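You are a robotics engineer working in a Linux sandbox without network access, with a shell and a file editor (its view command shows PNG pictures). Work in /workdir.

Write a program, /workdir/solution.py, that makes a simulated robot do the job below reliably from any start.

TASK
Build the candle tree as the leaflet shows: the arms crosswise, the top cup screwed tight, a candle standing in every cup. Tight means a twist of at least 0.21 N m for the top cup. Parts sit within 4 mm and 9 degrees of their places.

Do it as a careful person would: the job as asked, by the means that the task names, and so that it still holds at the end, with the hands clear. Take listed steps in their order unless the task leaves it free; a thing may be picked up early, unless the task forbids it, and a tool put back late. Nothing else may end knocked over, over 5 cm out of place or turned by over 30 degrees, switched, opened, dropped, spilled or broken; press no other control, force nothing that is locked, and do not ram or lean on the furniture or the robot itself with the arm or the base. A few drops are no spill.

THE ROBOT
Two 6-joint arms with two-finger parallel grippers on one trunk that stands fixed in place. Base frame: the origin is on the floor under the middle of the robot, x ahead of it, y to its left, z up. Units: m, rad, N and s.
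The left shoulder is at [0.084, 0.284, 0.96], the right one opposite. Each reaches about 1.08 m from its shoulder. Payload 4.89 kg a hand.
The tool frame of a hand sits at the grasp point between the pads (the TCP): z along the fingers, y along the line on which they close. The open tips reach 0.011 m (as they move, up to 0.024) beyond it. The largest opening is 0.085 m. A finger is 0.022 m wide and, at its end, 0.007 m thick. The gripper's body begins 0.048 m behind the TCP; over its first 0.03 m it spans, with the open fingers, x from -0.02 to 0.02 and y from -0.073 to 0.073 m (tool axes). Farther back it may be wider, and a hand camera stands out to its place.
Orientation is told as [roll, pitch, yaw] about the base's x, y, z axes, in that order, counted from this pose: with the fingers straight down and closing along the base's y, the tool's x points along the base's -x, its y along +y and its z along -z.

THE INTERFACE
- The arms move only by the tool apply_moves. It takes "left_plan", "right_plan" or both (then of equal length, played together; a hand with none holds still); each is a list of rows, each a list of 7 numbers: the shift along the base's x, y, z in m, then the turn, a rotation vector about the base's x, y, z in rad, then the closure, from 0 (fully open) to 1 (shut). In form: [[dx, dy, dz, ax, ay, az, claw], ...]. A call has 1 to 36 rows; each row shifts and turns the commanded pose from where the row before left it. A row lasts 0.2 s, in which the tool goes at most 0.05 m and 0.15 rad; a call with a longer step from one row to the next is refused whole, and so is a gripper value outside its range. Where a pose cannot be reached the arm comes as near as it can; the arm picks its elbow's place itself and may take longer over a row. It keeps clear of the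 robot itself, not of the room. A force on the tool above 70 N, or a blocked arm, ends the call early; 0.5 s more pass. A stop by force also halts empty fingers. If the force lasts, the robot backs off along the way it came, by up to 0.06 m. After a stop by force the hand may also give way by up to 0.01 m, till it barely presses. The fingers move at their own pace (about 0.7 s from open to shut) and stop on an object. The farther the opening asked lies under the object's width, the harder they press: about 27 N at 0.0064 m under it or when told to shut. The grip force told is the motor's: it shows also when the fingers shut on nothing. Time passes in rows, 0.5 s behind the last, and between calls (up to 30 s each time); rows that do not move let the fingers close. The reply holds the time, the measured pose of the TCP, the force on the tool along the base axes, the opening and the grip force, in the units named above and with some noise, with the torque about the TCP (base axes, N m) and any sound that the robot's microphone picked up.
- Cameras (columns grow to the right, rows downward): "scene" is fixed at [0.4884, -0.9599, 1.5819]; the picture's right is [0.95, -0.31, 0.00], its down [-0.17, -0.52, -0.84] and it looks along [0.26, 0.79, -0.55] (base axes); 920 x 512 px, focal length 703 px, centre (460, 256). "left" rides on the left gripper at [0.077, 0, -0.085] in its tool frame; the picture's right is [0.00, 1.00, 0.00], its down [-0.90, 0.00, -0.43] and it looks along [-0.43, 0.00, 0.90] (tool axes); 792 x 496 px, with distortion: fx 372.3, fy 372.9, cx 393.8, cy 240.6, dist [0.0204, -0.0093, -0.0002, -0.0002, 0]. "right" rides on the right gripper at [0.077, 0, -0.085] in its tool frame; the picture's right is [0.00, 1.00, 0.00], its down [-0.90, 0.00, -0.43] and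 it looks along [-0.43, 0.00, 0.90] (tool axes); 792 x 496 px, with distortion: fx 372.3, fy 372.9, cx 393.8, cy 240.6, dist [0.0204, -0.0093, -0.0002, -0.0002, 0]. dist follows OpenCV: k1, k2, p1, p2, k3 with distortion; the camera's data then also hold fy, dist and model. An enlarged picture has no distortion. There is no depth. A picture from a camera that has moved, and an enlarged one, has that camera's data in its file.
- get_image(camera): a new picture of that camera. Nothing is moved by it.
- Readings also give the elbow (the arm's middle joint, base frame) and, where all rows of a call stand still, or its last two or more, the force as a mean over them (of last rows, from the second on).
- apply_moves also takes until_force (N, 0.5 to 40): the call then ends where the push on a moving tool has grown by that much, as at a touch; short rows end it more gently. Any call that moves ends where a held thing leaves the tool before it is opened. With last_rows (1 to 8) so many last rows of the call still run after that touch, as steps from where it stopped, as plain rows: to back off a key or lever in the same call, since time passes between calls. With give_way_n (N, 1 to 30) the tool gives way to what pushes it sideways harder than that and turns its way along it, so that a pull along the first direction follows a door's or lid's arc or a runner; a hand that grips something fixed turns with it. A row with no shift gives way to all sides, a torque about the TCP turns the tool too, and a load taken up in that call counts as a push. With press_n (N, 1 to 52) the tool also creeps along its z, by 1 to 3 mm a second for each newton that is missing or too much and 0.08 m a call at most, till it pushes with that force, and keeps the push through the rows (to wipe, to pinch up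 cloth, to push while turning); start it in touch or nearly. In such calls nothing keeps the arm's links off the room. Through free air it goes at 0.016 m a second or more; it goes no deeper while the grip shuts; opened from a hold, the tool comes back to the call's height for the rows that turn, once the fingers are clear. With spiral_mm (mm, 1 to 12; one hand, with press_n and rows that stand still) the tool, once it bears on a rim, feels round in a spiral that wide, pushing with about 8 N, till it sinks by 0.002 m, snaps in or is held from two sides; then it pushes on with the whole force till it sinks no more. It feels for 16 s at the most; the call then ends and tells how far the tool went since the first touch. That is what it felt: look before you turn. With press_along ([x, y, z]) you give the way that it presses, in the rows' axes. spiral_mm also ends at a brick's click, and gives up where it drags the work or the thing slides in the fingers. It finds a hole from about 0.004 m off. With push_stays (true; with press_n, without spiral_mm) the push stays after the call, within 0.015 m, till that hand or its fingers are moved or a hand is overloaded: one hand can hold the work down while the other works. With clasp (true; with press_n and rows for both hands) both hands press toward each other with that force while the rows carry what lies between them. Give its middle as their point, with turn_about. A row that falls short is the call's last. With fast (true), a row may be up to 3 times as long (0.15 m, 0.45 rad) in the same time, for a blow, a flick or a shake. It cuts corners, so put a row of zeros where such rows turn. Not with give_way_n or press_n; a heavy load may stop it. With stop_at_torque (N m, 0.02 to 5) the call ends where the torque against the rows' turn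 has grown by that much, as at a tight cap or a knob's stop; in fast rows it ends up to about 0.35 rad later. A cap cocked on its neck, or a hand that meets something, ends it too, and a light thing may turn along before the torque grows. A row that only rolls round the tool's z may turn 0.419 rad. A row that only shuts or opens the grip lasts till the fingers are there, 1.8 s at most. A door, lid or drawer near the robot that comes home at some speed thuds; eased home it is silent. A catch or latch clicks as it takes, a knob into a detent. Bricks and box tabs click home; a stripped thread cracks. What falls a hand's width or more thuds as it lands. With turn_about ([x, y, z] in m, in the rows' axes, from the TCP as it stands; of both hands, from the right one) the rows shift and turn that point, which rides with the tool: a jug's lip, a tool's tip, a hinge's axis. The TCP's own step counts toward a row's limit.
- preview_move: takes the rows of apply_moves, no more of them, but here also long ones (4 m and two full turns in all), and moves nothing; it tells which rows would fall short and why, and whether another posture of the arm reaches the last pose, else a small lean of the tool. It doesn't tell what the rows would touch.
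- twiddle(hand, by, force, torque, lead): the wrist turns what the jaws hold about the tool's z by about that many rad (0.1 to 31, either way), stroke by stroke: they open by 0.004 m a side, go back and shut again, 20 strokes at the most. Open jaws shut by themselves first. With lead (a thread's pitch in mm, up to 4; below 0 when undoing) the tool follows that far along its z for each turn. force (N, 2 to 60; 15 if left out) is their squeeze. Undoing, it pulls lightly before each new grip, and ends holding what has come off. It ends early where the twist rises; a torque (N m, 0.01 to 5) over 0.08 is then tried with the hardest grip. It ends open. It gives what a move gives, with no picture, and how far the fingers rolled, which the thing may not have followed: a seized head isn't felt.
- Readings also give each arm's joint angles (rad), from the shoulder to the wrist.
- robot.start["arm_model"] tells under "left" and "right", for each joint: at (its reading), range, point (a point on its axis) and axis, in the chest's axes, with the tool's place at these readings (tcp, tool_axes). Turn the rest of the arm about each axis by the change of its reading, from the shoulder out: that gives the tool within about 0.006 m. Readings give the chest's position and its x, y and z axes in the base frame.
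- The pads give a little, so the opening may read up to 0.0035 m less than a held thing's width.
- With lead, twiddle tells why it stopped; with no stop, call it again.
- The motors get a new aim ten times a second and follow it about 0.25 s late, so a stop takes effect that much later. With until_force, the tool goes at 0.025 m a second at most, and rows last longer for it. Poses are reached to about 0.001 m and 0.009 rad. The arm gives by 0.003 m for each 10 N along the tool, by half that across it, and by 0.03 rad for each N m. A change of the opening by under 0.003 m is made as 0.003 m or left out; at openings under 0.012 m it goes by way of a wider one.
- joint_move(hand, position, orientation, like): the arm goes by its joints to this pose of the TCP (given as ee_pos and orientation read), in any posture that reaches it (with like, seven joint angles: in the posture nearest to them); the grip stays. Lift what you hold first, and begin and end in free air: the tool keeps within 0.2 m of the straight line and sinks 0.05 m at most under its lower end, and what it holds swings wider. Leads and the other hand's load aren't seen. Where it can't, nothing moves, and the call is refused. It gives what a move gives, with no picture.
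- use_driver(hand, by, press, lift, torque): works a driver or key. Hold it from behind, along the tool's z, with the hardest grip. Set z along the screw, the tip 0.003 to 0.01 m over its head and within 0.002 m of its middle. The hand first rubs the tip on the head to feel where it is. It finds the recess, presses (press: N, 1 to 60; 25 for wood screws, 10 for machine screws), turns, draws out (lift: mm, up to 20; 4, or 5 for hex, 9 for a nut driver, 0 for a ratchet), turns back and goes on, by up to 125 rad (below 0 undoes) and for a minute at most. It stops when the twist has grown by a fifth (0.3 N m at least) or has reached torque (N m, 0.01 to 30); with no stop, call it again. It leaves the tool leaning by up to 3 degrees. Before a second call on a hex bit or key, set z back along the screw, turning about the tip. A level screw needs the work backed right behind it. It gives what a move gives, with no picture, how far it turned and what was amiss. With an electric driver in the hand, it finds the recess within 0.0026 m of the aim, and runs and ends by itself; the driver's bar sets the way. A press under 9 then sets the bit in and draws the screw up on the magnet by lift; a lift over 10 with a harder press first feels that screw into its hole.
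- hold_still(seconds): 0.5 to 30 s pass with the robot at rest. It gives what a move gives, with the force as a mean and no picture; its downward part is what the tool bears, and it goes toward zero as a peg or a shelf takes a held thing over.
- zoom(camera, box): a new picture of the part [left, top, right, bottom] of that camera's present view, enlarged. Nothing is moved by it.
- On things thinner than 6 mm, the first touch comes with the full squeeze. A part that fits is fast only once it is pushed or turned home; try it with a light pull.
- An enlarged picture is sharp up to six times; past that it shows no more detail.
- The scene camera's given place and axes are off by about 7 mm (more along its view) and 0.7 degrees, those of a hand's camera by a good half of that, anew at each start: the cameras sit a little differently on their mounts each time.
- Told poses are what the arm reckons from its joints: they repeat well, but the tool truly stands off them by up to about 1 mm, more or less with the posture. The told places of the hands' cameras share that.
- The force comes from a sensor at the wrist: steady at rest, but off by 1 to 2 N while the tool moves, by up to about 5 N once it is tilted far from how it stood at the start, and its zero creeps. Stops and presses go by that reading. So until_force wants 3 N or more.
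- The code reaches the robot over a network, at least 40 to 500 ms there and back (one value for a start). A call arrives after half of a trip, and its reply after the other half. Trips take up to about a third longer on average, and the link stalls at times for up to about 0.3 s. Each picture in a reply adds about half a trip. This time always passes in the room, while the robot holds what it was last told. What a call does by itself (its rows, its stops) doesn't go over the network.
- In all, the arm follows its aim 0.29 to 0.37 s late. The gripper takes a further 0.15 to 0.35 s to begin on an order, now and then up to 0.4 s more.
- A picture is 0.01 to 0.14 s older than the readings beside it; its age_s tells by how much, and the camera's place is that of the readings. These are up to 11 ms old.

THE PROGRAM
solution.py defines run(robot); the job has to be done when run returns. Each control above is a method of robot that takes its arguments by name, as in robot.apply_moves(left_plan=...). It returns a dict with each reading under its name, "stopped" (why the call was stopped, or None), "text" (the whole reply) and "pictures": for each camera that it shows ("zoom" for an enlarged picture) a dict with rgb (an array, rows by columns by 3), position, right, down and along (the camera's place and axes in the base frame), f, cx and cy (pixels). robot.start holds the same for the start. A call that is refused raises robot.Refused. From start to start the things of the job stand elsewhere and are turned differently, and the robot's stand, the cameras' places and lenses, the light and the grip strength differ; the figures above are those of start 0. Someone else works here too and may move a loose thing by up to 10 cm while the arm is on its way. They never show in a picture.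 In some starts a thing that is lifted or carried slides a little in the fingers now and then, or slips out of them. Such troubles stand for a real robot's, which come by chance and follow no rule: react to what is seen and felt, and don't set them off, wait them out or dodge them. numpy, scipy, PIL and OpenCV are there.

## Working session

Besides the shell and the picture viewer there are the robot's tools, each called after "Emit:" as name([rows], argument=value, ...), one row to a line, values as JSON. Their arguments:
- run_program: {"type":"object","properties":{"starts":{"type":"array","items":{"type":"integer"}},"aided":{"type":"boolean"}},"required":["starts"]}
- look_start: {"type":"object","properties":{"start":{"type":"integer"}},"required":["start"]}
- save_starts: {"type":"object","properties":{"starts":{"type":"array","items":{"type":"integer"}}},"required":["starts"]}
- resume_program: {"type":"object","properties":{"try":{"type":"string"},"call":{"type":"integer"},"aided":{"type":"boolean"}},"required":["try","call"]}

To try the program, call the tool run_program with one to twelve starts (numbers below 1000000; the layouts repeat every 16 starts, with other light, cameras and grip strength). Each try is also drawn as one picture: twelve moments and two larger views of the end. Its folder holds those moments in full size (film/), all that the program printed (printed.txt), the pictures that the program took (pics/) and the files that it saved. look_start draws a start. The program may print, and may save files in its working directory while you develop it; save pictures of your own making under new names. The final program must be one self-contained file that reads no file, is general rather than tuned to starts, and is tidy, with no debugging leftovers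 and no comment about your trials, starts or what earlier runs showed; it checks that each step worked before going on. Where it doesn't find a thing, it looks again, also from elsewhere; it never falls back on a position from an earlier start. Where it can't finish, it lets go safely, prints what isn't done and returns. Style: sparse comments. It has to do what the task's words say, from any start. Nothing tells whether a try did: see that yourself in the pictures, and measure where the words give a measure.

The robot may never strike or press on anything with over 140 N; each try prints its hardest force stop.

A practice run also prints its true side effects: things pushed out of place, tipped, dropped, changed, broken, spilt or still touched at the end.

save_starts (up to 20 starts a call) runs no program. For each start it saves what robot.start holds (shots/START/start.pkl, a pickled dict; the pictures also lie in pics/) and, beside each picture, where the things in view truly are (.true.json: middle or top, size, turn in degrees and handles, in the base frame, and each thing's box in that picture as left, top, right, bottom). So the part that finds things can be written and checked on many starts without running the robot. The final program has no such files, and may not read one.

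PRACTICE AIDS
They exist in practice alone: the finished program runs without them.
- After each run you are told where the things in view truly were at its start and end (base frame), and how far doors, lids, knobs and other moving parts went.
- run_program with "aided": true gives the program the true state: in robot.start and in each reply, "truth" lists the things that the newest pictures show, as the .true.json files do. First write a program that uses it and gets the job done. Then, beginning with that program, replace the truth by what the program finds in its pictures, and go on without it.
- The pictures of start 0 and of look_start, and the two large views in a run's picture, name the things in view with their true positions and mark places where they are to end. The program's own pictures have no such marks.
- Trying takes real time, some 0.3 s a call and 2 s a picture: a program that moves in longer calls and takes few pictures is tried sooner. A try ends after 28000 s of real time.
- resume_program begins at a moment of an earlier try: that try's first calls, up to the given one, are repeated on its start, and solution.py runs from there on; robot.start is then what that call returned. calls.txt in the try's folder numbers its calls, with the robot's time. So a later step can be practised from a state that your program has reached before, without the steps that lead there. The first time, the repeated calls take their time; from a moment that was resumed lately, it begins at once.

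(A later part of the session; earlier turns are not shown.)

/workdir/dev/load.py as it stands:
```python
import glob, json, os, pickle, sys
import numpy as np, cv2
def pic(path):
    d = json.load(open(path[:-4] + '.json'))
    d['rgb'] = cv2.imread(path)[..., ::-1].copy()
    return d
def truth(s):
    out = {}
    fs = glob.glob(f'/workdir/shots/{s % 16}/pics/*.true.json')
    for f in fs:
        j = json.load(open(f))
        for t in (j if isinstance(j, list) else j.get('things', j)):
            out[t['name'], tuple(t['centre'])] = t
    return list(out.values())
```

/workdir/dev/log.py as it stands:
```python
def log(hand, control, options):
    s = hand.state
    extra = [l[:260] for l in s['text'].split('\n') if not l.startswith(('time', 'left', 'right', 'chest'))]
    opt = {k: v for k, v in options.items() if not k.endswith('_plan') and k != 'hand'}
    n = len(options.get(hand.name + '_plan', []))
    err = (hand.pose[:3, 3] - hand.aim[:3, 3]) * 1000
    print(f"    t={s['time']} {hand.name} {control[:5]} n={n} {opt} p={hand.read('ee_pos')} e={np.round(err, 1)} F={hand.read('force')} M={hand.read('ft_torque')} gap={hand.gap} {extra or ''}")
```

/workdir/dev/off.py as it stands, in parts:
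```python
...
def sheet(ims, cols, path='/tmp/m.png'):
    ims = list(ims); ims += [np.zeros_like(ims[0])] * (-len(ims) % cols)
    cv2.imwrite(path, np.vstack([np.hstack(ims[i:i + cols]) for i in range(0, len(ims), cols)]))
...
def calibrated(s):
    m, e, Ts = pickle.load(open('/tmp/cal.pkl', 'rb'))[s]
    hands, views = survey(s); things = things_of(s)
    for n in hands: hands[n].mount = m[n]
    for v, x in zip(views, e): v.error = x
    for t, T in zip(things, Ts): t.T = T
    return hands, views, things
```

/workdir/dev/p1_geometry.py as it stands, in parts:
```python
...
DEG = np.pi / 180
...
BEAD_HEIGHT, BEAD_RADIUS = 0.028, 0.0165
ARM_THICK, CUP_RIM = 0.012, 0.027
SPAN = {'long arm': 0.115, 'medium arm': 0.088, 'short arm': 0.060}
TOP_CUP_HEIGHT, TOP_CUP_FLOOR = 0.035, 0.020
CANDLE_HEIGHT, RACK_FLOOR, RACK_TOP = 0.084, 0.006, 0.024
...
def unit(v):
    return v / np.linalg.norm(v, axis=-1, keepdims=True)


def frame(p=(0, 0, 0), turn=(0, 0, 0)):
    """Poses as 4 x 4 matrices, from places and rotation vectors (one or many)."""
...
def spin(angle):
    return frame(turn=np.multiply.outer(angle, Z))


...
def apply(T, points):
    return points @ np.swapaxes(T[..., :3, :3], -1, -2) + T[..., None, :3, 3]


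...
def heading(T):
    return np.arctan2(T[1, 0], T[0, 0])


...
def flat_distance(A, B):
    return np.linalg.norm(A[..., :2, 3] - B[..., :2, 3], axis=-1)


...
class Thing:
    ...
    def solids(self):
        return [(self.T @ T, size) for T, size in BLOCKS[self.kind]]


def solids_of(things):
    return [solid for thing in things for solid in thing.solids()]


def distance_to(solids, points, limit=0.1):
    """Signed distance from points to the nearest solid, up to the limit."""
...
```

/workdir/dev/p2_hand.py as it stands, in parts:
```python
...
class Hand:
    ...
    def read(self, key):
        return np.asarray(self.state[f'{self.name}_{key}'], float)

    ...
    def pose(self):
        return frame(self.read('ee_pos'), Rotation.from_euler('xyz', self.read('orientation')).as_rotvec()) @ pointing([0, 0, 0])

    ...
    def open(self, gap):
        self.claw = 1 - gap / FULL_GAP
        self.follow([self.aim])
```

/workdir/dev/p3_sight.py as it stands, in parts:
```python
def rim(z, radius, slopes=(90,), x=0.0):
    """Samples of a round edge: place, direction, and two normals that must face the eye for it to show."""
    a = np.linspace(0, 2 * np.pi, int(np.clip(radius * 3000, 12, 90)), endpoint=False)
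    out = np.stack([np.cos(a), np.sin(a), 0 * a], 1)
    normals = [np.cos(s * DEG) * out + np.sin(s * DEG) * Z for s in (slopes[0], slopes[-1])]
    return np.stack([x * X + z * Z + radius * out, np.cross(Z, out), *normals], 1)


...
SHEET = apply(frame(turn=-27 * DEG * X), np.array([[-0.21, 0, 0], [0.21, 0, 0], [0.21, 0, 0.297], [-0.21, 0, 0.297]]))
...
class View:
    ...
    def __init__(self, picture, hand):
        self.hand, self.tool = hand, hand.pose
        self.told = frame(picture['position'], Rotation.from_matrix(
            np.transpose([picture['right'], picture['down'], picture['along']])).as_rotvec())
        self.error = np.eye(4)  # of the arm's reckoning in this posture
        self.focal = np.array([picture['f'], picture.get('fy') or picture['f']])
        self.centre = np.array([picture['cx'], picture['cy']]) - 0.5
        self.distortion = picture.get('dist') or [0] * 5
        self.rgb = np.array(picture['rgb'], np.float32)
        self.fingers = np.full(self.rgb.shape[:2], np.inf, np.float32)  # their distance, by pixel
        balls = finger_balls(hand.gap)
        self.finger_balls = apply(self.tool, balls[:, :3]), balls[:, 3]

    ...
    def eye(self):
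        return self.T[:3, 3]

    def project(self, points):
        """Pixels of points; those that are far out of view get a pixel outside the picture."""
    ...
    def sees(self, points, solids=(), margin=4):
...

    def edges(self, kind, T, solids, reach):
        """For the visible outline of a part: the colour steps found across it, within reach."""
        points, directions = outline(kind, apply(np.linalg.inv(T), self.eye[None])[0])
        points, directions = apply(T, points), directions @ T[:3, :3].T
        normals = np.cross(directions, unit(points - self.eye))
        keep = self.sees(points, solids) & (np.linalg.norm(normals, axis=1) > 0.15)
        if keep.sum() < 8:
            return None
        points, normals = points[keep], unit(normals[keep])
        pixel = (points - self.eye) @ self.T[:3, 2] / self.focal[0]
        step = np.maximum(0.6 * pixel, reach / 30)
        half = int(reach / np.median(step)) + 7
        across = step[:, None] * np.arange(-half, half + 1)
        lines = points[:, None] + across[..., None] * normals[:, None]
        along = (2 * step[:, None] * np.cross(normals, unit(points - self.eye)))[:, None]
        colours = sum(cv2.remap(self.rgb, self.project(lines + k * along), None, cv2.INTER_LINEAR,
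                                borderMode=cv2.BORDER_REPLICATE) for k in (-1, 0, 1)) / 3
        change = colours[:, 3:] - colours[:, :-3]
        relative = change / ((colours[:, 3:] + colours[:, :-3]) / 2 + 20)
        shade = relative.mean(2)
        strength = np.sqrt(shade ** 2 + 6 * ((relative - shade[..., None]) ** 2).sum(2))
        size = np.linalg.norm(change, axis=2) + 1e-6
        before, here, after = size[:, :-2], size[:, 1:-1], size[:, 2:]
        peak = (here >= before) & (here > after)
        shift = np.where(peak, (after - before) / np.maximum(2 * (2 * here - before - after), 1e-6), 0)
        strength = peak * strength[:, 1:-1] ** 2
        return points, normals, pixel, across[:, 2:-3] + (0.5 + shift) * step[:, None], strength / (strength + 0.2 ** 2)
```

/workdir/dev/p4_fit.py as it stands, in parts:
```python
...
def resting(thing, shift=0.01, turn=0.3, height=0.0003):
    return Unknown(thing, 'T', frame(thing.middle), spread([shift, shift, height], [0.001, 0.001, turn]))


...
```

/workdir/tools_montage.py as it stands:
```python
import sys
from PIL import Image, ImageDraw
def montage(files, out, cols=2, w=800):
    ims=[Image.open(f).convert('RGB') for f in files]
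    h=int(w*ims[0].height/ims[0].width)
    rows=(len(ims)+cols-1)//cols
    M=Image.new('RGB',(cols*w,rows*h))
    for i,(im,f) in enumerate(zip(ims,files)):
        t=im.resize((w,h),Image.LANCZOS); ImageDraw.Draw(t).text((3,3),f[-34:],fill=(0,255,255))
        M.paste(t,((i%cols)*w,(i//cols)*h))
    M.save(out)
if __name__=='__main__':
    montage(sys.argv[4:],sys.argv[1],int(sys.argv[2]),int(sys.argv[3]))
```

```bash
cd /workdir && python3 - <<'E'
s = open('dev/p3_sight.py').read()
s = s.replace('''        self.fingers = np.full(self.rgb.shape[:2], np.inf, np.float32)  # their distance, by pixel
''', '')
s = s.replace('''    def edges(self, kind''', '''    def colours(self):
        """Redness, yellowness and brightness of each pixel, against the table's."""
        logs = np.log(cv2.GaussianBlur(self.rgb, (0, 0), 1) + 10)
        colours = np.dstack([logs[..., 0] - logs[..., 1], logs[..., 1] - logs[..., 2], logs[..., 2]])
        red, yellow, bright = colours[::3, ::3].reshape(-1, 3).T
        wood = (yellow > 0.2) & (yellow < 0.6) & (red < 0.33) & (bright > np.median(bright) - 0.2)
        return colours - (np.median(colours[::3, ::3].reshape(-1, 3)[wood], 0) if wood.any() else 0)

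    def uncovered(self, things):
        """Mask of the pixels that show neither the fingers nor one of the things."""
        mask = np.ones(self.rgb.shape[:2], np.float32)
        centres, radii = self.finger_balls
        for pixel, radius in zip(self.project(centres), (radii + 0.002) * self.focal[0] / np.linalg.norm(centres - self.eye, axis=1)):
            cv2.circle(mask, pixel.astype(int).tolist(), int(1.3 * radius), 0, -1)
        ring = spin(np.arange(12) * np.pi / 6 + np.pi / 12)[:, :3, 0]
        for T, size in solids_of(things):
            flat = np.sign(ring) * size[:3] + (size[3] + 0.003) * ring
            corners = apply(T, np.vstack([flat + sign * (size[2] + 0.002) * Z for sign in (1, -1)]))
            corners = corners[(corners - self.eye) @ self.T[:3, 2] > 0.01]
            if len(corners) > 2:
                cv2.fillConvexPoly(mask, cv2.convexHull(self.project(corners).astype(np.int32)), 0)
        return mask

    def edges(self, kind''')
open('dev/p3_sight.py', 'w').write(s)
E
cat > dev/p5_find.py <<'E'


def ramp(value, low, high):
    return np.clip((value - low) / (high - low), 0, 1)


def likeness(kind, colours):
    """How much each pixel looks like the stuff of a part."""
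    red, yellow, bright = np.moveaxis(colours, -1, 0)
    if kind == 'table':
        return ramp(bright, -0.7, -0.4) * ramp(-np.abs(yellow - 0.03), -0.33, -0.23) * ramp(-red, -0.2, -0.12)
    if kind == 'leaflet':
        return ramp(-yellow, 0.2, 0.3) * ramp(bright, 0, 0.3)
    if kind == 'bead':
        return ramp(bright - 2 * yellow - 2 * red, 0, 1) * ramp(-red, -0.2, -0.1)
    if kind == 'candle':
        return ramp(yellow, 0.15, 0.35) * ramp(-red, -0.17, -0.07)
    brass = ramp(yellow, 0.35, 0.65) * ramp(red, 0.08, 0.2)
    paint = ramp(red - yellow, 0.35, 0.6)
    return brass if kind == 'top cup' else paint if kind == 'foot' else np.maximum(paint, brass)


def marks(kind):
    """Points within a part, and how far beside them the surroundings begin."""
    if kind == 'leaflet':
        return np.array([x * X + s * (SHEET[2] - SHEET[1]) for x in np.linspace(-0.2, 0.2, 9) for s in (0.04, 0.3, 0.55)]), 0.025
    if kind in SPAN:
        return np.array([[x, y, 0.01] for x in np.linspace(-1, 1, 13) * (SPAN[kind] + 0.006) for y in (-0.005, 0.005)]), 0.018
    if kind == 'candle':
        return np.array([[x, 0, z] for z in (0.026, 0.042, 0.058, 0.072) for x in (-0.003, 0.003)]), 0.02
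    height, radius = {'foot': (0.018, 0.044), 'bead': (0.014, 0.011), 'top cup': (0.016, 0.009)}[kind]
    return rim(height, radius)[::3, 0], 0.016 + radius / 4


def rests(kind):
    """The ways in which a part can rest on the table, upright first."""
    if kind in ('foot', 'leaflet'):
        return [np.eye(4)]
    if kind in SPAN:
        return [np.eye(4), frame(CUP_RIM * Z, np.pi * X), frame([0, ARM_THICK / 2, 0.015], np.pi / 2 * X)]
    length, radius = {'bead': (BEAD_HEIGHT, BEAD_RADIUS), 'top cup': (TOP_CUP_HEIGHT, 0.0158), 'candle': (CANDLE_HEIGHT, 0.01)}[kind]
    lying = frame([-length / 2, 0, radius], np.pi / 2 * Y)
    return [np.eye(4), lying] + [frame(length * Z, np.pi * X)] * (kind == 'top cup')


class Map:
    """What some views show over the table, seen from above, leaving out the known things."""

    def __init__(self, views, known, cell=0.0025, centre=(0.85, 0.05), size=(0.9, 1.6)):
        self.views, self.cell = views, cell
        xs, ys = (np.arange(c - s / 2, c + s / 2, cell) for c, s in zip(centre, size))
        self.grid = np.stack(np.broadcast_arrays(xs[:, None], ys, 0.0), -1)
        self.masks = [view.uncovered(known) for view in views]
        self.colours = [view.colours() for view in views]

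    def votes(self, kind, height):
        """Mean likeness at a height, and the number of views behind it."""
        total = 0
        for view, mask, colours in zip(self.views, self.masks, self.colours):
            layers = np.dstack([likeness(kind, colours) * mask, mask]).astype(np.float32)
            total = total + cv2.remap(layers, view.project(self.grid + height * Z), None, cv2.INTER_LINEAR)
        return total[..., 0] / np.maximum(total[..., 1], 1e-3), total[..., 1]

    def matches(self, kind, rest, count):
        """The best places for a part that rests as given (its height included): score and pose."""
        inside, reach = marks(kind)
        inside = apply(rest, inside)
        around = (inside[:, None] + reach * rim(0, 1e-3)[:, 2, None, :][:, 0] * 0 + reach * spin(np.arange(8) * np.pi / 4)[:, :3, 0]).reshape(-1, 3)
        around = around[distance_to(Thing(kind, rest).solids(), around) > 0.005]
        points = np.vstack([inside, around[::len(around) // 40 + 1]])
        heights, layer = np.unique(np.round(points[:, 2] / 0.004), return_inverse=True)
        votes, seen = np.array([self.votes(kind, height * 0.004) for height in heights]).swapaxes(0, 1)
        seen = np.minimum(seen, 1)
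        anchor = np.linalg.norm(inside[:, :2], axis=1).argmin()
        cells = np.argwhere(cv2.blur(votes[layer[anchor]], (7, 7)) > 0.3)
        if not len(cells):
            return []
        round_part = kind in ('foot', 'bead', 'top cup', 'candle') and abs(rest[2, 2]) > 0.9
        turns = spin(np.arange(1 if round_part else 72) * 5 * DEG)
        scores = []
        for offsets in apply(turns, points):
            i, j = np.clip(cells[:, None] + np.round(offsets[:, :2] / self.cell).astype(int), 0, np.array(votes.shape[1:]) - 1).transpose(2, 0, 1)
            value, weight, n = votes[layer, i, j] * seen[layer, i, j], seen[layer, i, j], len(inside)
            scores.append(value[:, :n].sum(1) / np.maximum(weight[:, :n].sum(1), 0.8 * n)
                          - (value[:, n:].sum(1) + 1) / (weight[:, n:].sum(1) + 2))
        turn, score = np.argmax(scores, 0), np.max(scores, 0)
        found = []
        while len(found) < count and score.max() > 0.15:
            best = score.argmax()
            found.append((score[best], frame(self.grid[tuple(cells[best])]) @ turns[turn[best]] @ rest))
            score[np.linalg.norm(cells - cells[best], axis=1) * self.cell < 0.02] = 0
        return found
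E
sed -i 's/ + reach \* rim(0, 1e-3)\[:, 2, None, :\]\[:, 0\] \* 0//' dev/p5_find.py
cat > /tmp/t3.py <<'E'
exec(open('/workdir/dev/off.py').read())
for s in map(int, sys.argv[1:]):
    hands, views, things = calibrated(s); t0 = time.time()
    known = []; print('start', s)
    for kind, n in (('leaflet', 1), ('foot', 1), ('long arm', 1), ('medium arm', 1), ('short arm', 1), ('candle', 7), ('top cup', 1), ('bead', 3)):
        m = Map(views, known, 0.008 if kind == 'leaflet' else 0.0025)
        line = []
        for i, (sc, T) in enumerate(m.matches(kind, frame([0, 0, 0.74 + 0.006 * (kind == 'candle')]), n + 1)):
            t = Thing(kind, T); d0 = min([flat_distance(T, o.T) for o in things if o.kind == kind] or [0])
            q = fit(views, [resting(t)], 0.01 if kind == 'leaflet' else 0.003, known)[0]
            d = min([flat_distance(t.T, o.T) for o in things if o.kind == kind] or [0])
            line.append(f'{"|" * (i == n)}{sc:.2f}/{q:.2f} ({d0 * 1000:.0f},{d * 1000:.1f})')
            if i < n: known.append(t)
            if kind == 'leaflet' and i == 0: line.append(f'{t.T[:2, 3]} {heading(t.T) / DEG:.0f}')
        if kind == 'candle' and len(line) > 3: line = line[:1] + line[-2:]
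        print('  ', kind, *line)
    print('   time', time.time() - t0)
E
python3 /tmp/t3.py 0 9 5
cat > /tmp/t4.py <<'E'
exec(open('/workdir/dev/off.py').read())
for s in range(12):
    hands, views, things = calibrated(s)
    foot = [t for t in things if t.kind == 'foot'][0]; T0 = foot.T
    zs = sorted(glob.glob(f'/workdir/runs/011_start{s}/pics/*zoom.png')); line = []
    for z, n, i in zip(zs, ('left', 'right'), (6, 12)):
        v = view(z, hands[n]); v.error = views[i].error; best = []
        for a in np.arange(-40, 50, 10) * DEG:
            foot.T = T0 @ spin(a)
            q = fit([v], [resting(foot, 0.001, 0.15)], 0.0003)[0]
            best.append((round(q, 3), round(((heading(foot.T) - heading(T0)) / DEG + 45) % 90 - 45, 1), *((foot.T - T0)[:3, 3] * 1000).round(2)))
        best.sort(reverse=True); line.append(np.array(best[0]))
    print(s, *line)
E
python3 /tmp/t4.py
```

```text
start 0
   leaflet 0.42/0.65 (0,0.0) [1.075 0.025] -90 |0.37/0.11 (0,0.0)
   foot 0.91/0.77 (3,0.0) |0.49/0.20 (19,17.0)
   long arm 0.89/0.76 (1,0.0) |0.80/0.44 (30,24.5)
   medium arm 0.86/0.70 (3,0.0) |0.77/0.31 (30,26.3)
   short arm 0.81/0.71 (1,0.0) |0.72/0.29 (20,22.0)
   candle 0.69/0.57 (7,0.1) 0.56/0.68 (6,0.0) |0.50/0.27 (17,10.5)
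   top cup 0.80/0.70 (3,0.0) |0.54/0.26 (704,709.4)
   bead 0.67/0.22 (187,188.1) 0.63/0.29 (363,364.3) 0.62/0.28 (436,432.4) |0.58/0.65 (5,0.0)
   time 9.312789916992188
start 9
   leaflet 0.40/0.72 (0,0.0) [1.07  0.228] -92 |0.38/0.43 (0,0.0)
   foot 0.90/0.80 (1,0.0) |0.44/0.25 (20,16.3)
   long arm 0.90/0.79 (5,0.0) |0.81/0.41 (22,23.1)
   medium arm 0.87/0.80 (9,0.0) |0.77/0.42 (24,22.8)
   short arm 0.80/0.78 (6,0.0) |0.74/0.33 (15,16.2)
   candle 0.68/0.65 (7,0.0) 0.60/0.65 (2,0.0) |0.39/0.38 (15,11.1)
   top cup 0.81/0.76 (4,0.0) |0.62/0.31 (1116,1116.3)
   bead 0.67/0.25 (268,267.8) 0.66/0.38 (381,381.1) 0.63/0.73 (5,0.1) |0.62/0.27 (440,440.1)
   time 10.820005655288696
start 5
   leaflet 0.41/0.24 (0,0.0) [1.276 0.275] 178 |0.37/0.68 (0,0.0)
   foot 0.91/0.78 (3,0.0) |0.44/0.22 (18,14.8)
   long arm 0.91/0.76 (1,0.1) |0.82/0.47 (19,16.9)
   medium arm 0.83/0.77 (4,0.0) |0.73/0.35 (20,21.6)
   short arm 0.80/0.74 (2,0.0) |0.67/0.34 (20,22.0)
   candle 0.70/0.59 (6,0.1) 0.60/0.57 (2,0.0) |0.33/0.29 (17,14.6)
   top cup 0.74/0.70 (4,0.1) |0.46/0.29 (773,770.8)
   bead 0.71/0.68 (5,0.2) 0.66/0.28 (266,265.1) 0.62/0.24 (421,425.1) |0.56/0.23 (441,439.0)
   time 9.980901002883911
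0 [ 0.783  6.9   -0.07  -0.17   0.08 ] [ 0.767 -1.5    0.18  -0.17   0.09 ]
1 [ 0.78 -2.8   0.02 -0.12 -0.14] [ 0.772 -2.8    0.15   0.12  -0.05 ]
2 [ 0.767 -1.2    0.1   -0.01  -0.04 ] [ 0.774 -5.1   -0.02  -0.15  -0.11 ]
3 [ 0.785 -3.5   -0.06  -0.09  -0.14 ] [ 0.698  0.7    0.25  -0.14  -0.01 ]
4 [ 0.782 -4.     0.03  -0.13   0.15 ] [ 0.783  4.5    0.11  -0.17  -0.09 ]
5 [ 0.791 -0.    -0.03   0.04  -0.14 ] [ 0.75  0.8   0.17 -0.1   0.19]
6 [ 0.789  1.3    0.08   0.07  -0.1  ] [ 0.771 -1.7    0.    -0.22   0.05 ]
7 [ 0.773  3.3    0.14  -0.03  -0.06 ] [ 0.78 -0.1   0.01 -0.16 -0.03]
8 [ 0.766  1.4   -0.1    0.03  -0.08 ] [ 0.758  1.3    0.09  -0.02  -0.04 ]
9 [ 0.784  0.9   -0.04   0.01  -0.02 ] [ 0.777 -0.4    0.01  -0.15   0.14 ]
10 [ 0.769  0.8   -0.02  -0.03  -0.04 ] [ 0.781  4.9    0.04  -0.04   0.01 ]
11 [ 0.79  6.5   0.02 -0.05 -0.05] [ 0.779 -3.9    0.1   -0.01  -0.05 ]
```

```bash
cd /workdir && cat > /tmp/t5.py <<'E'
exec(open('/workdir/dev/off.py').read())
ims = []
for s in range(0, 12, 2):
    hands, views, things = calibrated(s)
    foot = [t for t in things if t.kind == 'foot'][0]
    zs = sorted(glob.glob(f'/workdir/runs/011_start{s}/pics/*zoom.png'))
    vs = []
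    for z, n, i in zip(zs, ('left', 'right'), (6, 12)):
        v = view(z, hands[n]); v.error = views[i].error; vs += [views[i - 2], v]
    for v in vs:
        e = apply(np.linalg.inv(foot.T), v.eye[None])[0]; az = np.arctan2(e[1], e[0]); side = spin(az)[:3, 1]
        us, hs = np.arange(-80, 80) * 0.0001, np.linspace(0.175, 0.06, 480)
        P = apply(foot.T, (us[None, :, None] * side + hs[:, None, None] * Z).reshape(-1, 3))
        im = cv2.remap(v.rgb, v.project(P).reshape(480, 160, 2), None, cv2.INTER_CUBIC).clip(0, 255).astype(np.uint8)[..., ::-1].copy()
        cv2.putText(im, f'{(az / DEG + 45) % 90 - 45:.0f} el{np.arctan2(e[2] - .147, np.hypot(*e[:2])) / DEG:.0f}', (2, 470), 0, 0.6, (255, 255, 255), 2)
        for c in apply(QUARTERS[:, None].repeat(1, 1)[:, 0] @ np.eye(3) if 0 else spin(np.arange(4) * np.pi / 2), np.array([[0.004, 0.0036, 0], [0.004, -0.0036, 0]])).reshape(-1, 3):
            if c @ spin(az)[:3, 0] > -0.002:
                u = int(round(c @ side / (1 - c @ spin(az)[:3, 0] / np.hypot(*e[:2])) / 0.0001 + 80)); cv2.line(im, (u, 400), (u, 430), (0, 255, 0), 1)
        ims.append(im)
sheet(ims, 12)
E
python3 /tmp/t5.py
```

```text
(no output)
```

View /tmp/m.png

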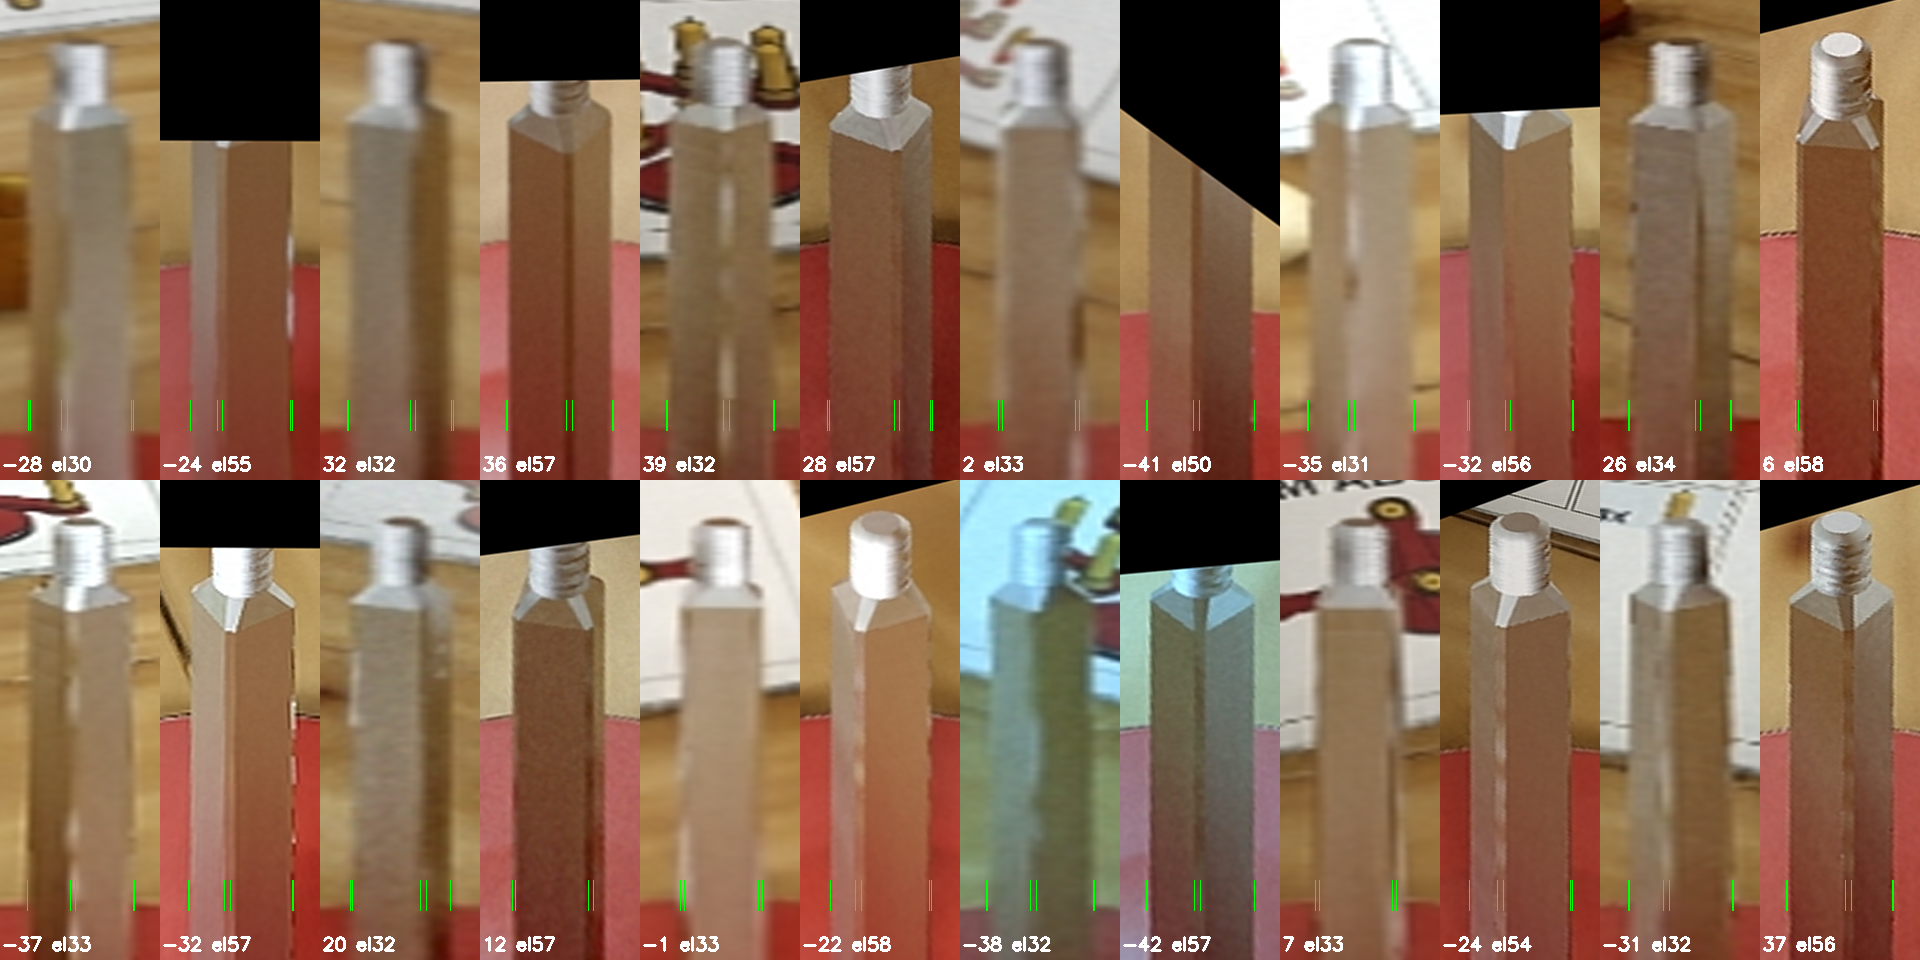

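```bash
cd /workdir && python3 tools_montage.py /tmp/m.png 4 480 runs/011_start8/pics/*_right.png runs/011_start8/pics/042_scene.png 2>/dev/null || python3 tools_montage.py /tmp/m.png 4 480 runs/011_start8/pics/*_right.png; cat > /tmp/t6.py <<'E'
exec(open('/workdir/dev/off.py').read())
for s in range(12):
    hands, views, things = calibrated(s); ms = []
    for v in views:
        L = np.log(cv2.GaussianBlur(v.rgb, (0, 0), 1.0) + 10); F = np.dstack([L[..., 0] - L[..., 1], L[..., 1] - L[..., 2], L[..., 2]])
        G = np.random.rand(2000, 3) * [0.3, 0.9, 0] + [0.68, -0.4, 0.74]; G = G[distance_to(solids_of(things), G) > 0.03]; G = G[v.sees(G)]
        ms.append(np.median(cv2.remap(F, v.project(G)[None], None, cv2.INTER_LINEAR)[0], 0))
    ms = np.array(ms); print(s, 'L', ms[:7].min(0).round(2), ms[:7].max(0).round(2), 'R', ms[7:].min(0).round(2), ms[7:].max(0).round(2))
E
python3 /tmp/t6.py
```

```text
0 L [0.15 0.34 4.59] [0.18 0.42 4.82] R [0.15 0.3  4.52] [0.2  0.4  4.74]
1 L [0.17 0.37 4.55] [0.2  0.48 4.77] R [0.15 0.33 4.51] [0.19 0.44 4.7 ]
2 L [0.18 0.34 4.47] [0.22 0.48 4.78] R [0.17 0.3  4.43] [0.23 0.46 4.88]
3 L [0.17 0.36 4.54] [0.2  0.46 4.76] R [0.19 0.34 4.55] [0.23 0.45 4.69]
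4 L [0.14 0.35 4.55] [0.16 0.42 4.8 ] R [0.21 0.37 4.36] [0.24 0.48 4.58]
5 L [0.16 0.38 4.51] [0.18 0.42 4.6 ] R [0.19 0.37 4.37] [0.24 0.46 4.65]
6 L [0.13 0.33 4.67] [0.18 0.44 4.95] R [0.12 0.26 4.68] [0.17 0.38 4.79]
7 L [0.13 0.29 4.64] [0.16 0.42 4.95] R [0.22 0.35 4.56] [0.28 0.48 4.85]
8 L [0.18 0.38 4.59] [0.22 0.5  4.86] R [-0.18  0.12  4.77] [-0.11  0.29  5.14]
9 L [0.13 0.36 4.61] [0.16 0.4  4.8 ] R [0.16 0.36 4.5 ] [0.2  0.45 4.67]
10 L [0.17 0.35 4.52] [0.22 0.47 4.69] R [0.12 0.27 4.61] [0.19 0.42 4.9 ]
11 L [0.12 0.35 4.7 ] [0.16 0.43 4.86] R [0.15 0.3  4.65] [0.19 0.42 4.9 ]
```

View /tmp/m.png

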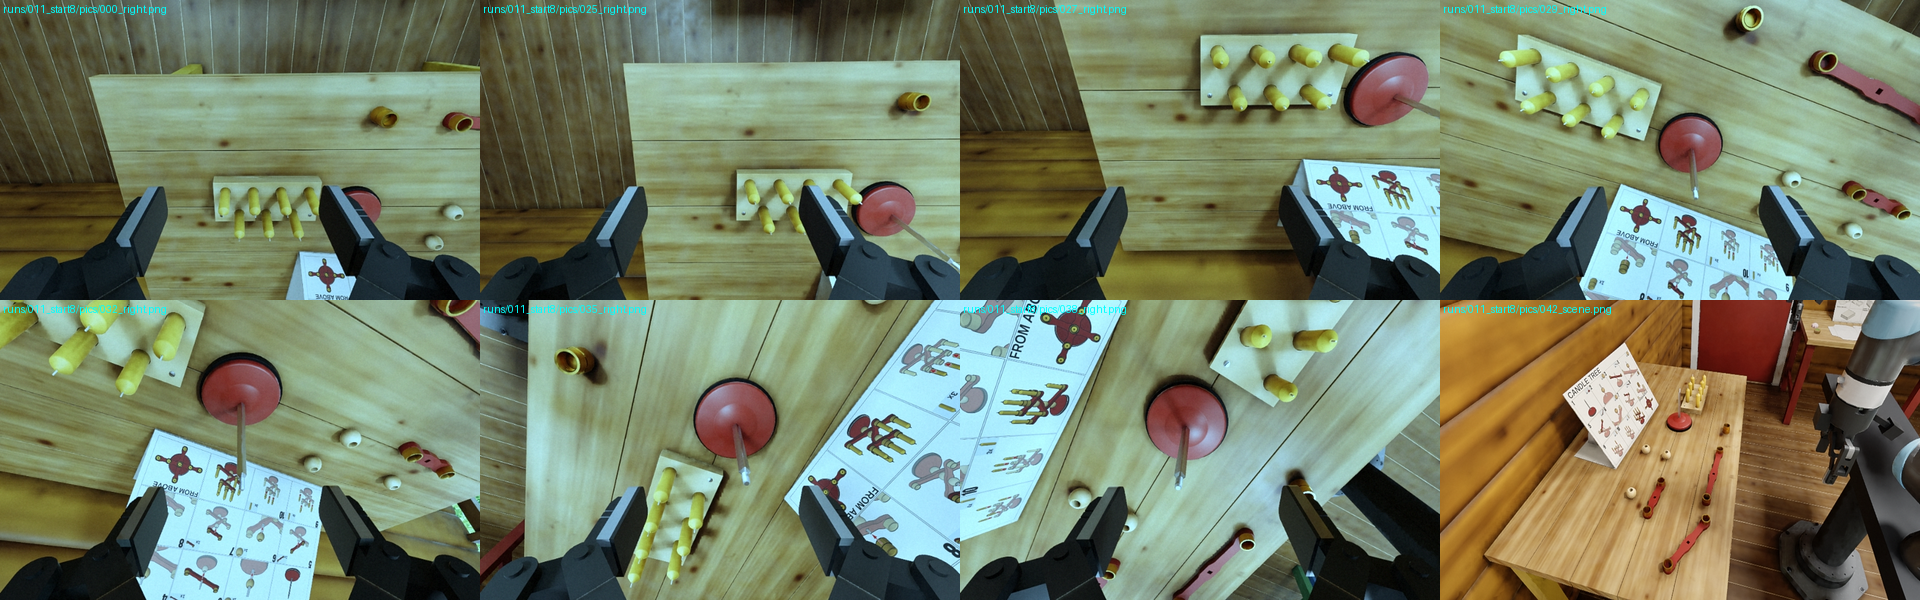

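```bash
cd /workdir && cat > /tmp/t7.py <<'E'
exec(open('/workdir/dev/off.py').read())
def rod_scores(view, T, c=0.0034, yaws=np.arange(90) * DEG):
    eye = view.eye - T[:3, 3]
    toward = unit(eye * [1, 1, 0]); side = np.cross(Z, toward)
    us = np.arange(-140, 141) * 0.00005
    hs = np.linspace(0.06, 0.135, 64)
    px = view.project(T[:3, 3] + us[:, None] * side + hs[:, None, None] * Z)
    strip = cv2.remap(view.rgb, px, None, cv2.INTER_CUBIC, borderMode=cv2.BORDER_REPLICATE).reshape(4, 16, -1, 3).mean(1)
    g = np.sqrt(np.linalg.norm(np.gradient(cv2.GaussianBlur(strip, (7, 1), 1.5), axis=1), axis=2)).mean(0)
    g = g - np.median(g)
    out = []
    for yaw in yaws:
        corners = apply(spin(yaw + np.arange(4) * np.pi / 2), np.array([[0.004, -c, 0], [0.004, c, 0]])).reshape(-1, 3)
        u = corners @ side / (1 - corners @ toward / np.hypot(*eye[:2]))
        depth = corners @ toward
        front = depth >= np.interp(u, [u.min(), u.max()], [depth[u.argmin()], depth[u.argmax()]]) - 1e-9
        t = np.exp(-0.5 * ((us[:, None] - u[front]) / 0.00012) ** 2).max(1)
        out.append(np.correlate(g, t[8:-8] / np.linalg.norm(t), 'valid').max())
    return np.array(out)
for c in (0.0033, 0.0034, 0.0035):
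  errs = []
  for s in range(12):
    hands, views, things = calibrated(s)
    foot = [t for t in things if t.kind == 'foot'][0]; y0 = [t for t in truth(s) if 'foot' in t['name']][0]['yaw']
    zs = sorted(glob.glob(f'/workdir/runs/011_start{s}/pics/*zoom.png')); sc = []
    for z, n, i in zip(zs, ('left', 'right'), (6, 12)):
        v = view(z, hands[n]); v.error = views[i].error
        sc.append(rod_scores(v, foot.T, c))
    sc.append(sc[0] + sc[1]); sc.append(sum(rod_scores(views[i], foot.T, c) for i in (4, 5, 6, 10, 11, 12)))
    errs.append([(k.argmax() - y0 + 45) % 90 - 45 for k in sc])
  print(c); print(np.array(errs).T)
E
python3 /tmp/t7.py
```

```text
0.0033
[[ 0.  0.  0.  2.  0.  0.  0.  0.  1.  0.  0.  0.]
 [ 1.  1. -1. -1.  0.  2. -1.  0.  0.  1.  0.  0.]
 [ 0.  0.  0.  0.  0.  1.  0.  0.  0.  0.  0.  0.]
 [ 0. -2. -2. -1.  0. -2. -1.  1.  1. -1.  0. -2.]]
0.0034
[[ 0.  0.  0. -5.  0.  0.  0.  0.  1.  0.  1.  0.]
 [ 1.  0. -1. -8.  0.  2. -1.  0.  0.  0.  0.  0.]
 [ 0.  0. -1. -5.  0.  1.  0.  0.  1.  0.  1.  0.]
 [ 0.  0. -2.  0.  0. -2. -1.  3.  1.  0.  0. -2.]]
0.0035
[[ 1. -1.  0. -5.  0.  1.  0.  0.  2.  1.  1.  0.]
 [ 0.  1. -1. -7. 13.  1. -1.  1. -9.  1.  8.  0.]
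 [ 0.  0. -1. -5.  0.  1. -1.  0.  1.  1.  1.  0.]
 [ 1.  1. -1.  0.  1. -1. -1.  3.  1.  0.  0. -2.]]
```

```bash
cd /workdir && ls runs | grep -v 011_ | tr '\n' ' '; echo; grep -E "until_force|short of" runs/008_start14/printed.txt | cut -c1-260 | head -16; echo; cat dev/t_screw.py | head -60; tail -32 runs/010_start14/printed.txt | cut -c1-230
```

```text
002_start0 003_start0 004_start4 005_start4 006_start4 007_start14 008_start14 009_start14 010_start14 
    t=27.4 left apply n=30 {'until_force': 4} p=[0.7091 0.1033 0.798 ] e=[0.  0.4 3.4] F=[-0.1  0.   0.3] M=[-0.02 -0.03  0.04] gap=0.0324 ["stopped in row 30 (left hand): the force on the tool changed by as much as was asked; the commanded pose now lies on th
   short of seat -0.5727081198478867
    t=55.0 left apply n=24 {'until_force': 4} p=[0.7545 0.1226 0.8266] e=[ 0.4 -0.4  5.6] F=[ 0.2  0.4 -1. ] M=[-0.05  0.    0.  ] gap=0.022 ["stopped in row 24 (left hand): the force on the tool changed by as much as was asked; the commanded pose now lies on 
   short of seat 1.5999999999999348
    t=80.1 left apply n=21 {'until_force': 4} p=[0.7102 0.1024 0.8392] e=[ 1.1 -0.5  4.6] F=[0.2 0.1 0.9] M=[-0.05  0.    0.  ] gap=0.032 ["stopped in row 21 (left hand): the force on the tool changed by as much as was asked; the commanded pose now lies on the
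   short of seat 0.6272918801520921
    t=107.1 left apply n=16 {'until_force': 4} p=[0.7169 0.1007 0.9018] e=[ 0.9 -0.3 40.8] F=[-0.7 -2.9 -1.6] M=[-0.04 -0.01 -0.01] gap=0.0281 ["stopped in row 10 (left hand): the force on the tool changed by as much as was asked; the commanded pose now lies o
   short of seat 36.800000000000054
    t=130.0 left apply n=14 {'until_force': 4} p=[0.7168 0.101  0.8772] e=[0.8 0.  4.2] F=[0.2 0.4 1.4] M=[-0.06  0.04  0.01] gap=0.0308 ["stopped in row 14 (left hand): the force on the tool changed by as much as was asked; the commanded pose now lies on the 
   short of seat 0.19999999999997797
    t=154.0 left apply n=8 {'until_force': 4} p=[0.7158 0.1004 0.9077] e=[-0.2 -0.6  6.7] F=[-0.3 -0.1 -1.3] M=[-0.02  0.    0.  ] gap=0.0281 ["stopped in row 8 (left hand): the force on the tool changed by as much as was asked; the commanded pose now lies on 
   short of seat 2.6999999999999247
    t=179.8 right apply n=4 {'until_force': 4} p=[0.7162 0.1028 0.9335] e=[ 0.2  1.8 10.5] F=[ 1.1 -0.3  0.4] M=[0. 0. 0.] gap=0.0316 ["stopped in row 4 (right hand): the force on the tool changed by as much as was asked; the commanded pose now lies on the row
   short of seat 6.49999999999995



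def show(robot):
    for t in robot.get_image(camera='scene').get('truth', []):
        if 'cup' in t['name'] or 'foot' in t['name'] or 'short' in t['name']: print('   T', t['name'], t['centre'], t['yaw'], t['tilt'], t['foot_top_z'])


def run(robot):
    R = Hand(robot, 'right'); R.claw = 1
    R.open(0.045)
    goal = R.aim.copy(); goal[:3, 3] = [0.716, 0.101, 0.926]
    R.slide(goal)
    for k in range(3):
        R.call('twiddle', hand='right', by=31, force=15, torque=0.3, lead=1.0)
        print(R.state['text'].split('chest axes')[1])
        show(robot)
        if 'twist' in R.state['text']: break
    R.aim = R.pose; R.open(0)
    for k in range(14):
        R.follow([R.aim @ spin(0.02 * (i + 1)) for i in range(3)])
    show(robot)
: [[1.0, 0.0, 0.0], [0.0, 1.0, 0.0], [0.0, 0.0, 1.0]]
fingers rolled: 15.708
strokes: 6
   T candle tree foot [0.716, 0.101, 0.822] 30.0 0 [0.74, 0.905]
   T short arm [0.716, 0.101, 0.893] -150.0 0 [0.88, 0.907]
   T top cup [0.716, 0.101, 0.909] 175.0 0 [0.892, 0.927]
    t=379.7 right twidd n=0 {'by': 31, 'force': 15, 'torque': 0.3, 'lead': 1.0} p=[0.7163 0.101  0.9209] e=[ 0.3  0.  -5.1] F=[-0.4  0.1  0.1] M=[-0.03 -0.06 -0.02] gap=0.0476 ['fingers rolled: 3.159', 'strokes: 4', 'stopped: the 
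: [[1.0, 0.0, 0.0], [0.0, 1.0, 0.0], [0.0, 0.0, 1.0]]
fingers rolled: 3.159
strokes: 4
stopped: the twist at the wrist rose to the torque asked for
   T candle tree foot [0.715, 0.099, 0.822] 16.0 0 [0.74, 0.905]
   T short arm [0.715, 0.099, 0.893] -165.0 0 [0.88, 0.907]
   T top cup [0.715, 0.099, 0.909] 60.0 0 [0.892, 0.927]
    t=381.8 right apply n=1 {} p=[0.7163 0.101  0.9209] e=[0. 0. 0.] F=[-0.1  0.   0.4] M=[ 0.01 -0.03 -0.03] gap=0.0316 
    t=383.2 right apply n=3 {} p=[0.7164 0.1008 0.9209] e=[ 0.1 -0.2  0. ] F=[ 0.5 -0.5  0.2] M=[0.01 0.04 0.29] gap=0.0316 
    t=384.8 right apply n=3 {} p=[0.7165 0.1008 0.9209] e=[ 0.2 -0.2  0. ] F=[ 0.4 -0.3  0.3] M=[-0.01 -0.01  0.35] gap=0.0316 
    t=386.2 right apply n=3 {} p=[0.7166 0.1007 0.9209] e=[ 0.3 -0.3  0. ] F=[0.7 0.2 0. ] M=[-0.07  0.02  0.37] gap=0.0316 
    t=387.7 right apply n=3 {} p=[0.7167 0.1006 0.9208] e=[ 0.4 -0.4 -0.1] F=[ 0.4 -0.3  0.1] M=[-0.01 -0.01  0.33] gap=0.032 
    t=389.2 right apply n=3 {} p=[0.7168 0.1006 0.9208] e=[ 0.5 -0.4 -0.1] F=[ 0.4 -0.1  0.3] M=[-0.03  0.01  0.25] gap=0.032 
    t=390.7 right apply n=3 {} p=[0.7171 0.1006 0.9204] e=[ 0.8 -0.4 -0.5] F=[ 3.4 -1.3 -0.1] M=[ 0.07 -0.06  0.15] gap=0.032 
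    t=392.2 right apply n=3 {} p=[0.717  0.1004 0.9205] e=[ 0.7 -0.6 -0.4] F=[ 2.5 -2.8  0.6] M=[-0.01 -0.05  0.12] gap=0.0316 
    t=393.7 right apply n=3 {} p=[0.717  0.1002 0.9205] e=[ 0.7 -0.8 -0.4] F=[ 2.2 -1.7  0.5] M=[-0.03  0.    0.15] gap=0.0316 
    t=395.2 right apply n=3 {} p=[0.7165 0.1004 0.9207] e=[ 0.2 -0.6 -0.2] F=[ 0.7 -4.1  0.7] M=[0.06 0.03 0.16] gap=0.0316 
    t=396.8 right apply n=3 {} p=[0.7169 0.1003 0.9207] e=[ 0.6 -0.7 -0.2] F=[ 2.6 -1.6  0.4] M=[ 0.05 -0.04  0.23] gap=0.0316 
    t=398.3 right apply n=3 {} p=[0.7162 0.1008 0.9207] e=[-0.1 -0.2 -0.2] F=[-0.5 -3.1  0.9] M=[ 0.   -0.06  0.33] gap=0.0316 
    t=399.8 right apply n=3 {} p=[0.7164 0.1006 0.9206] e=[ 0.1 -0.4 -0.3] F=[ 0.9 -0.7  0.1] M=[ 0.05 -0.08  0.28] gap=0.0316 
    t=401.2 right apply n=3 {} p=[0.7167 0.1004 0.9206] e=[ 0.4 -0.6 -0.3] F=[ 0.3 -1.3  0.2] M=[-0.14 -0.05  0.29] gap=0.0316 
    t=402.8 right apply n=3 {} p=[0.7166 0.1005 0.9206] e=[ 0.3 -0.5 -0.3] F=[-0.4 -0.8  0.3] M=[-0.03 -0.05  0.36] gap=0.0316 
   T candle tree foot [0.712, 0.1, 0.822] 13.0 0 [0.74, 0.905]
   T short arm [0.712, 0.1, 0.893] -170.0 0 [0.88, 0.907]
   T top cup [0.712, 0.1, 0.909] 54.0 0 [0.892, 0.927]
```

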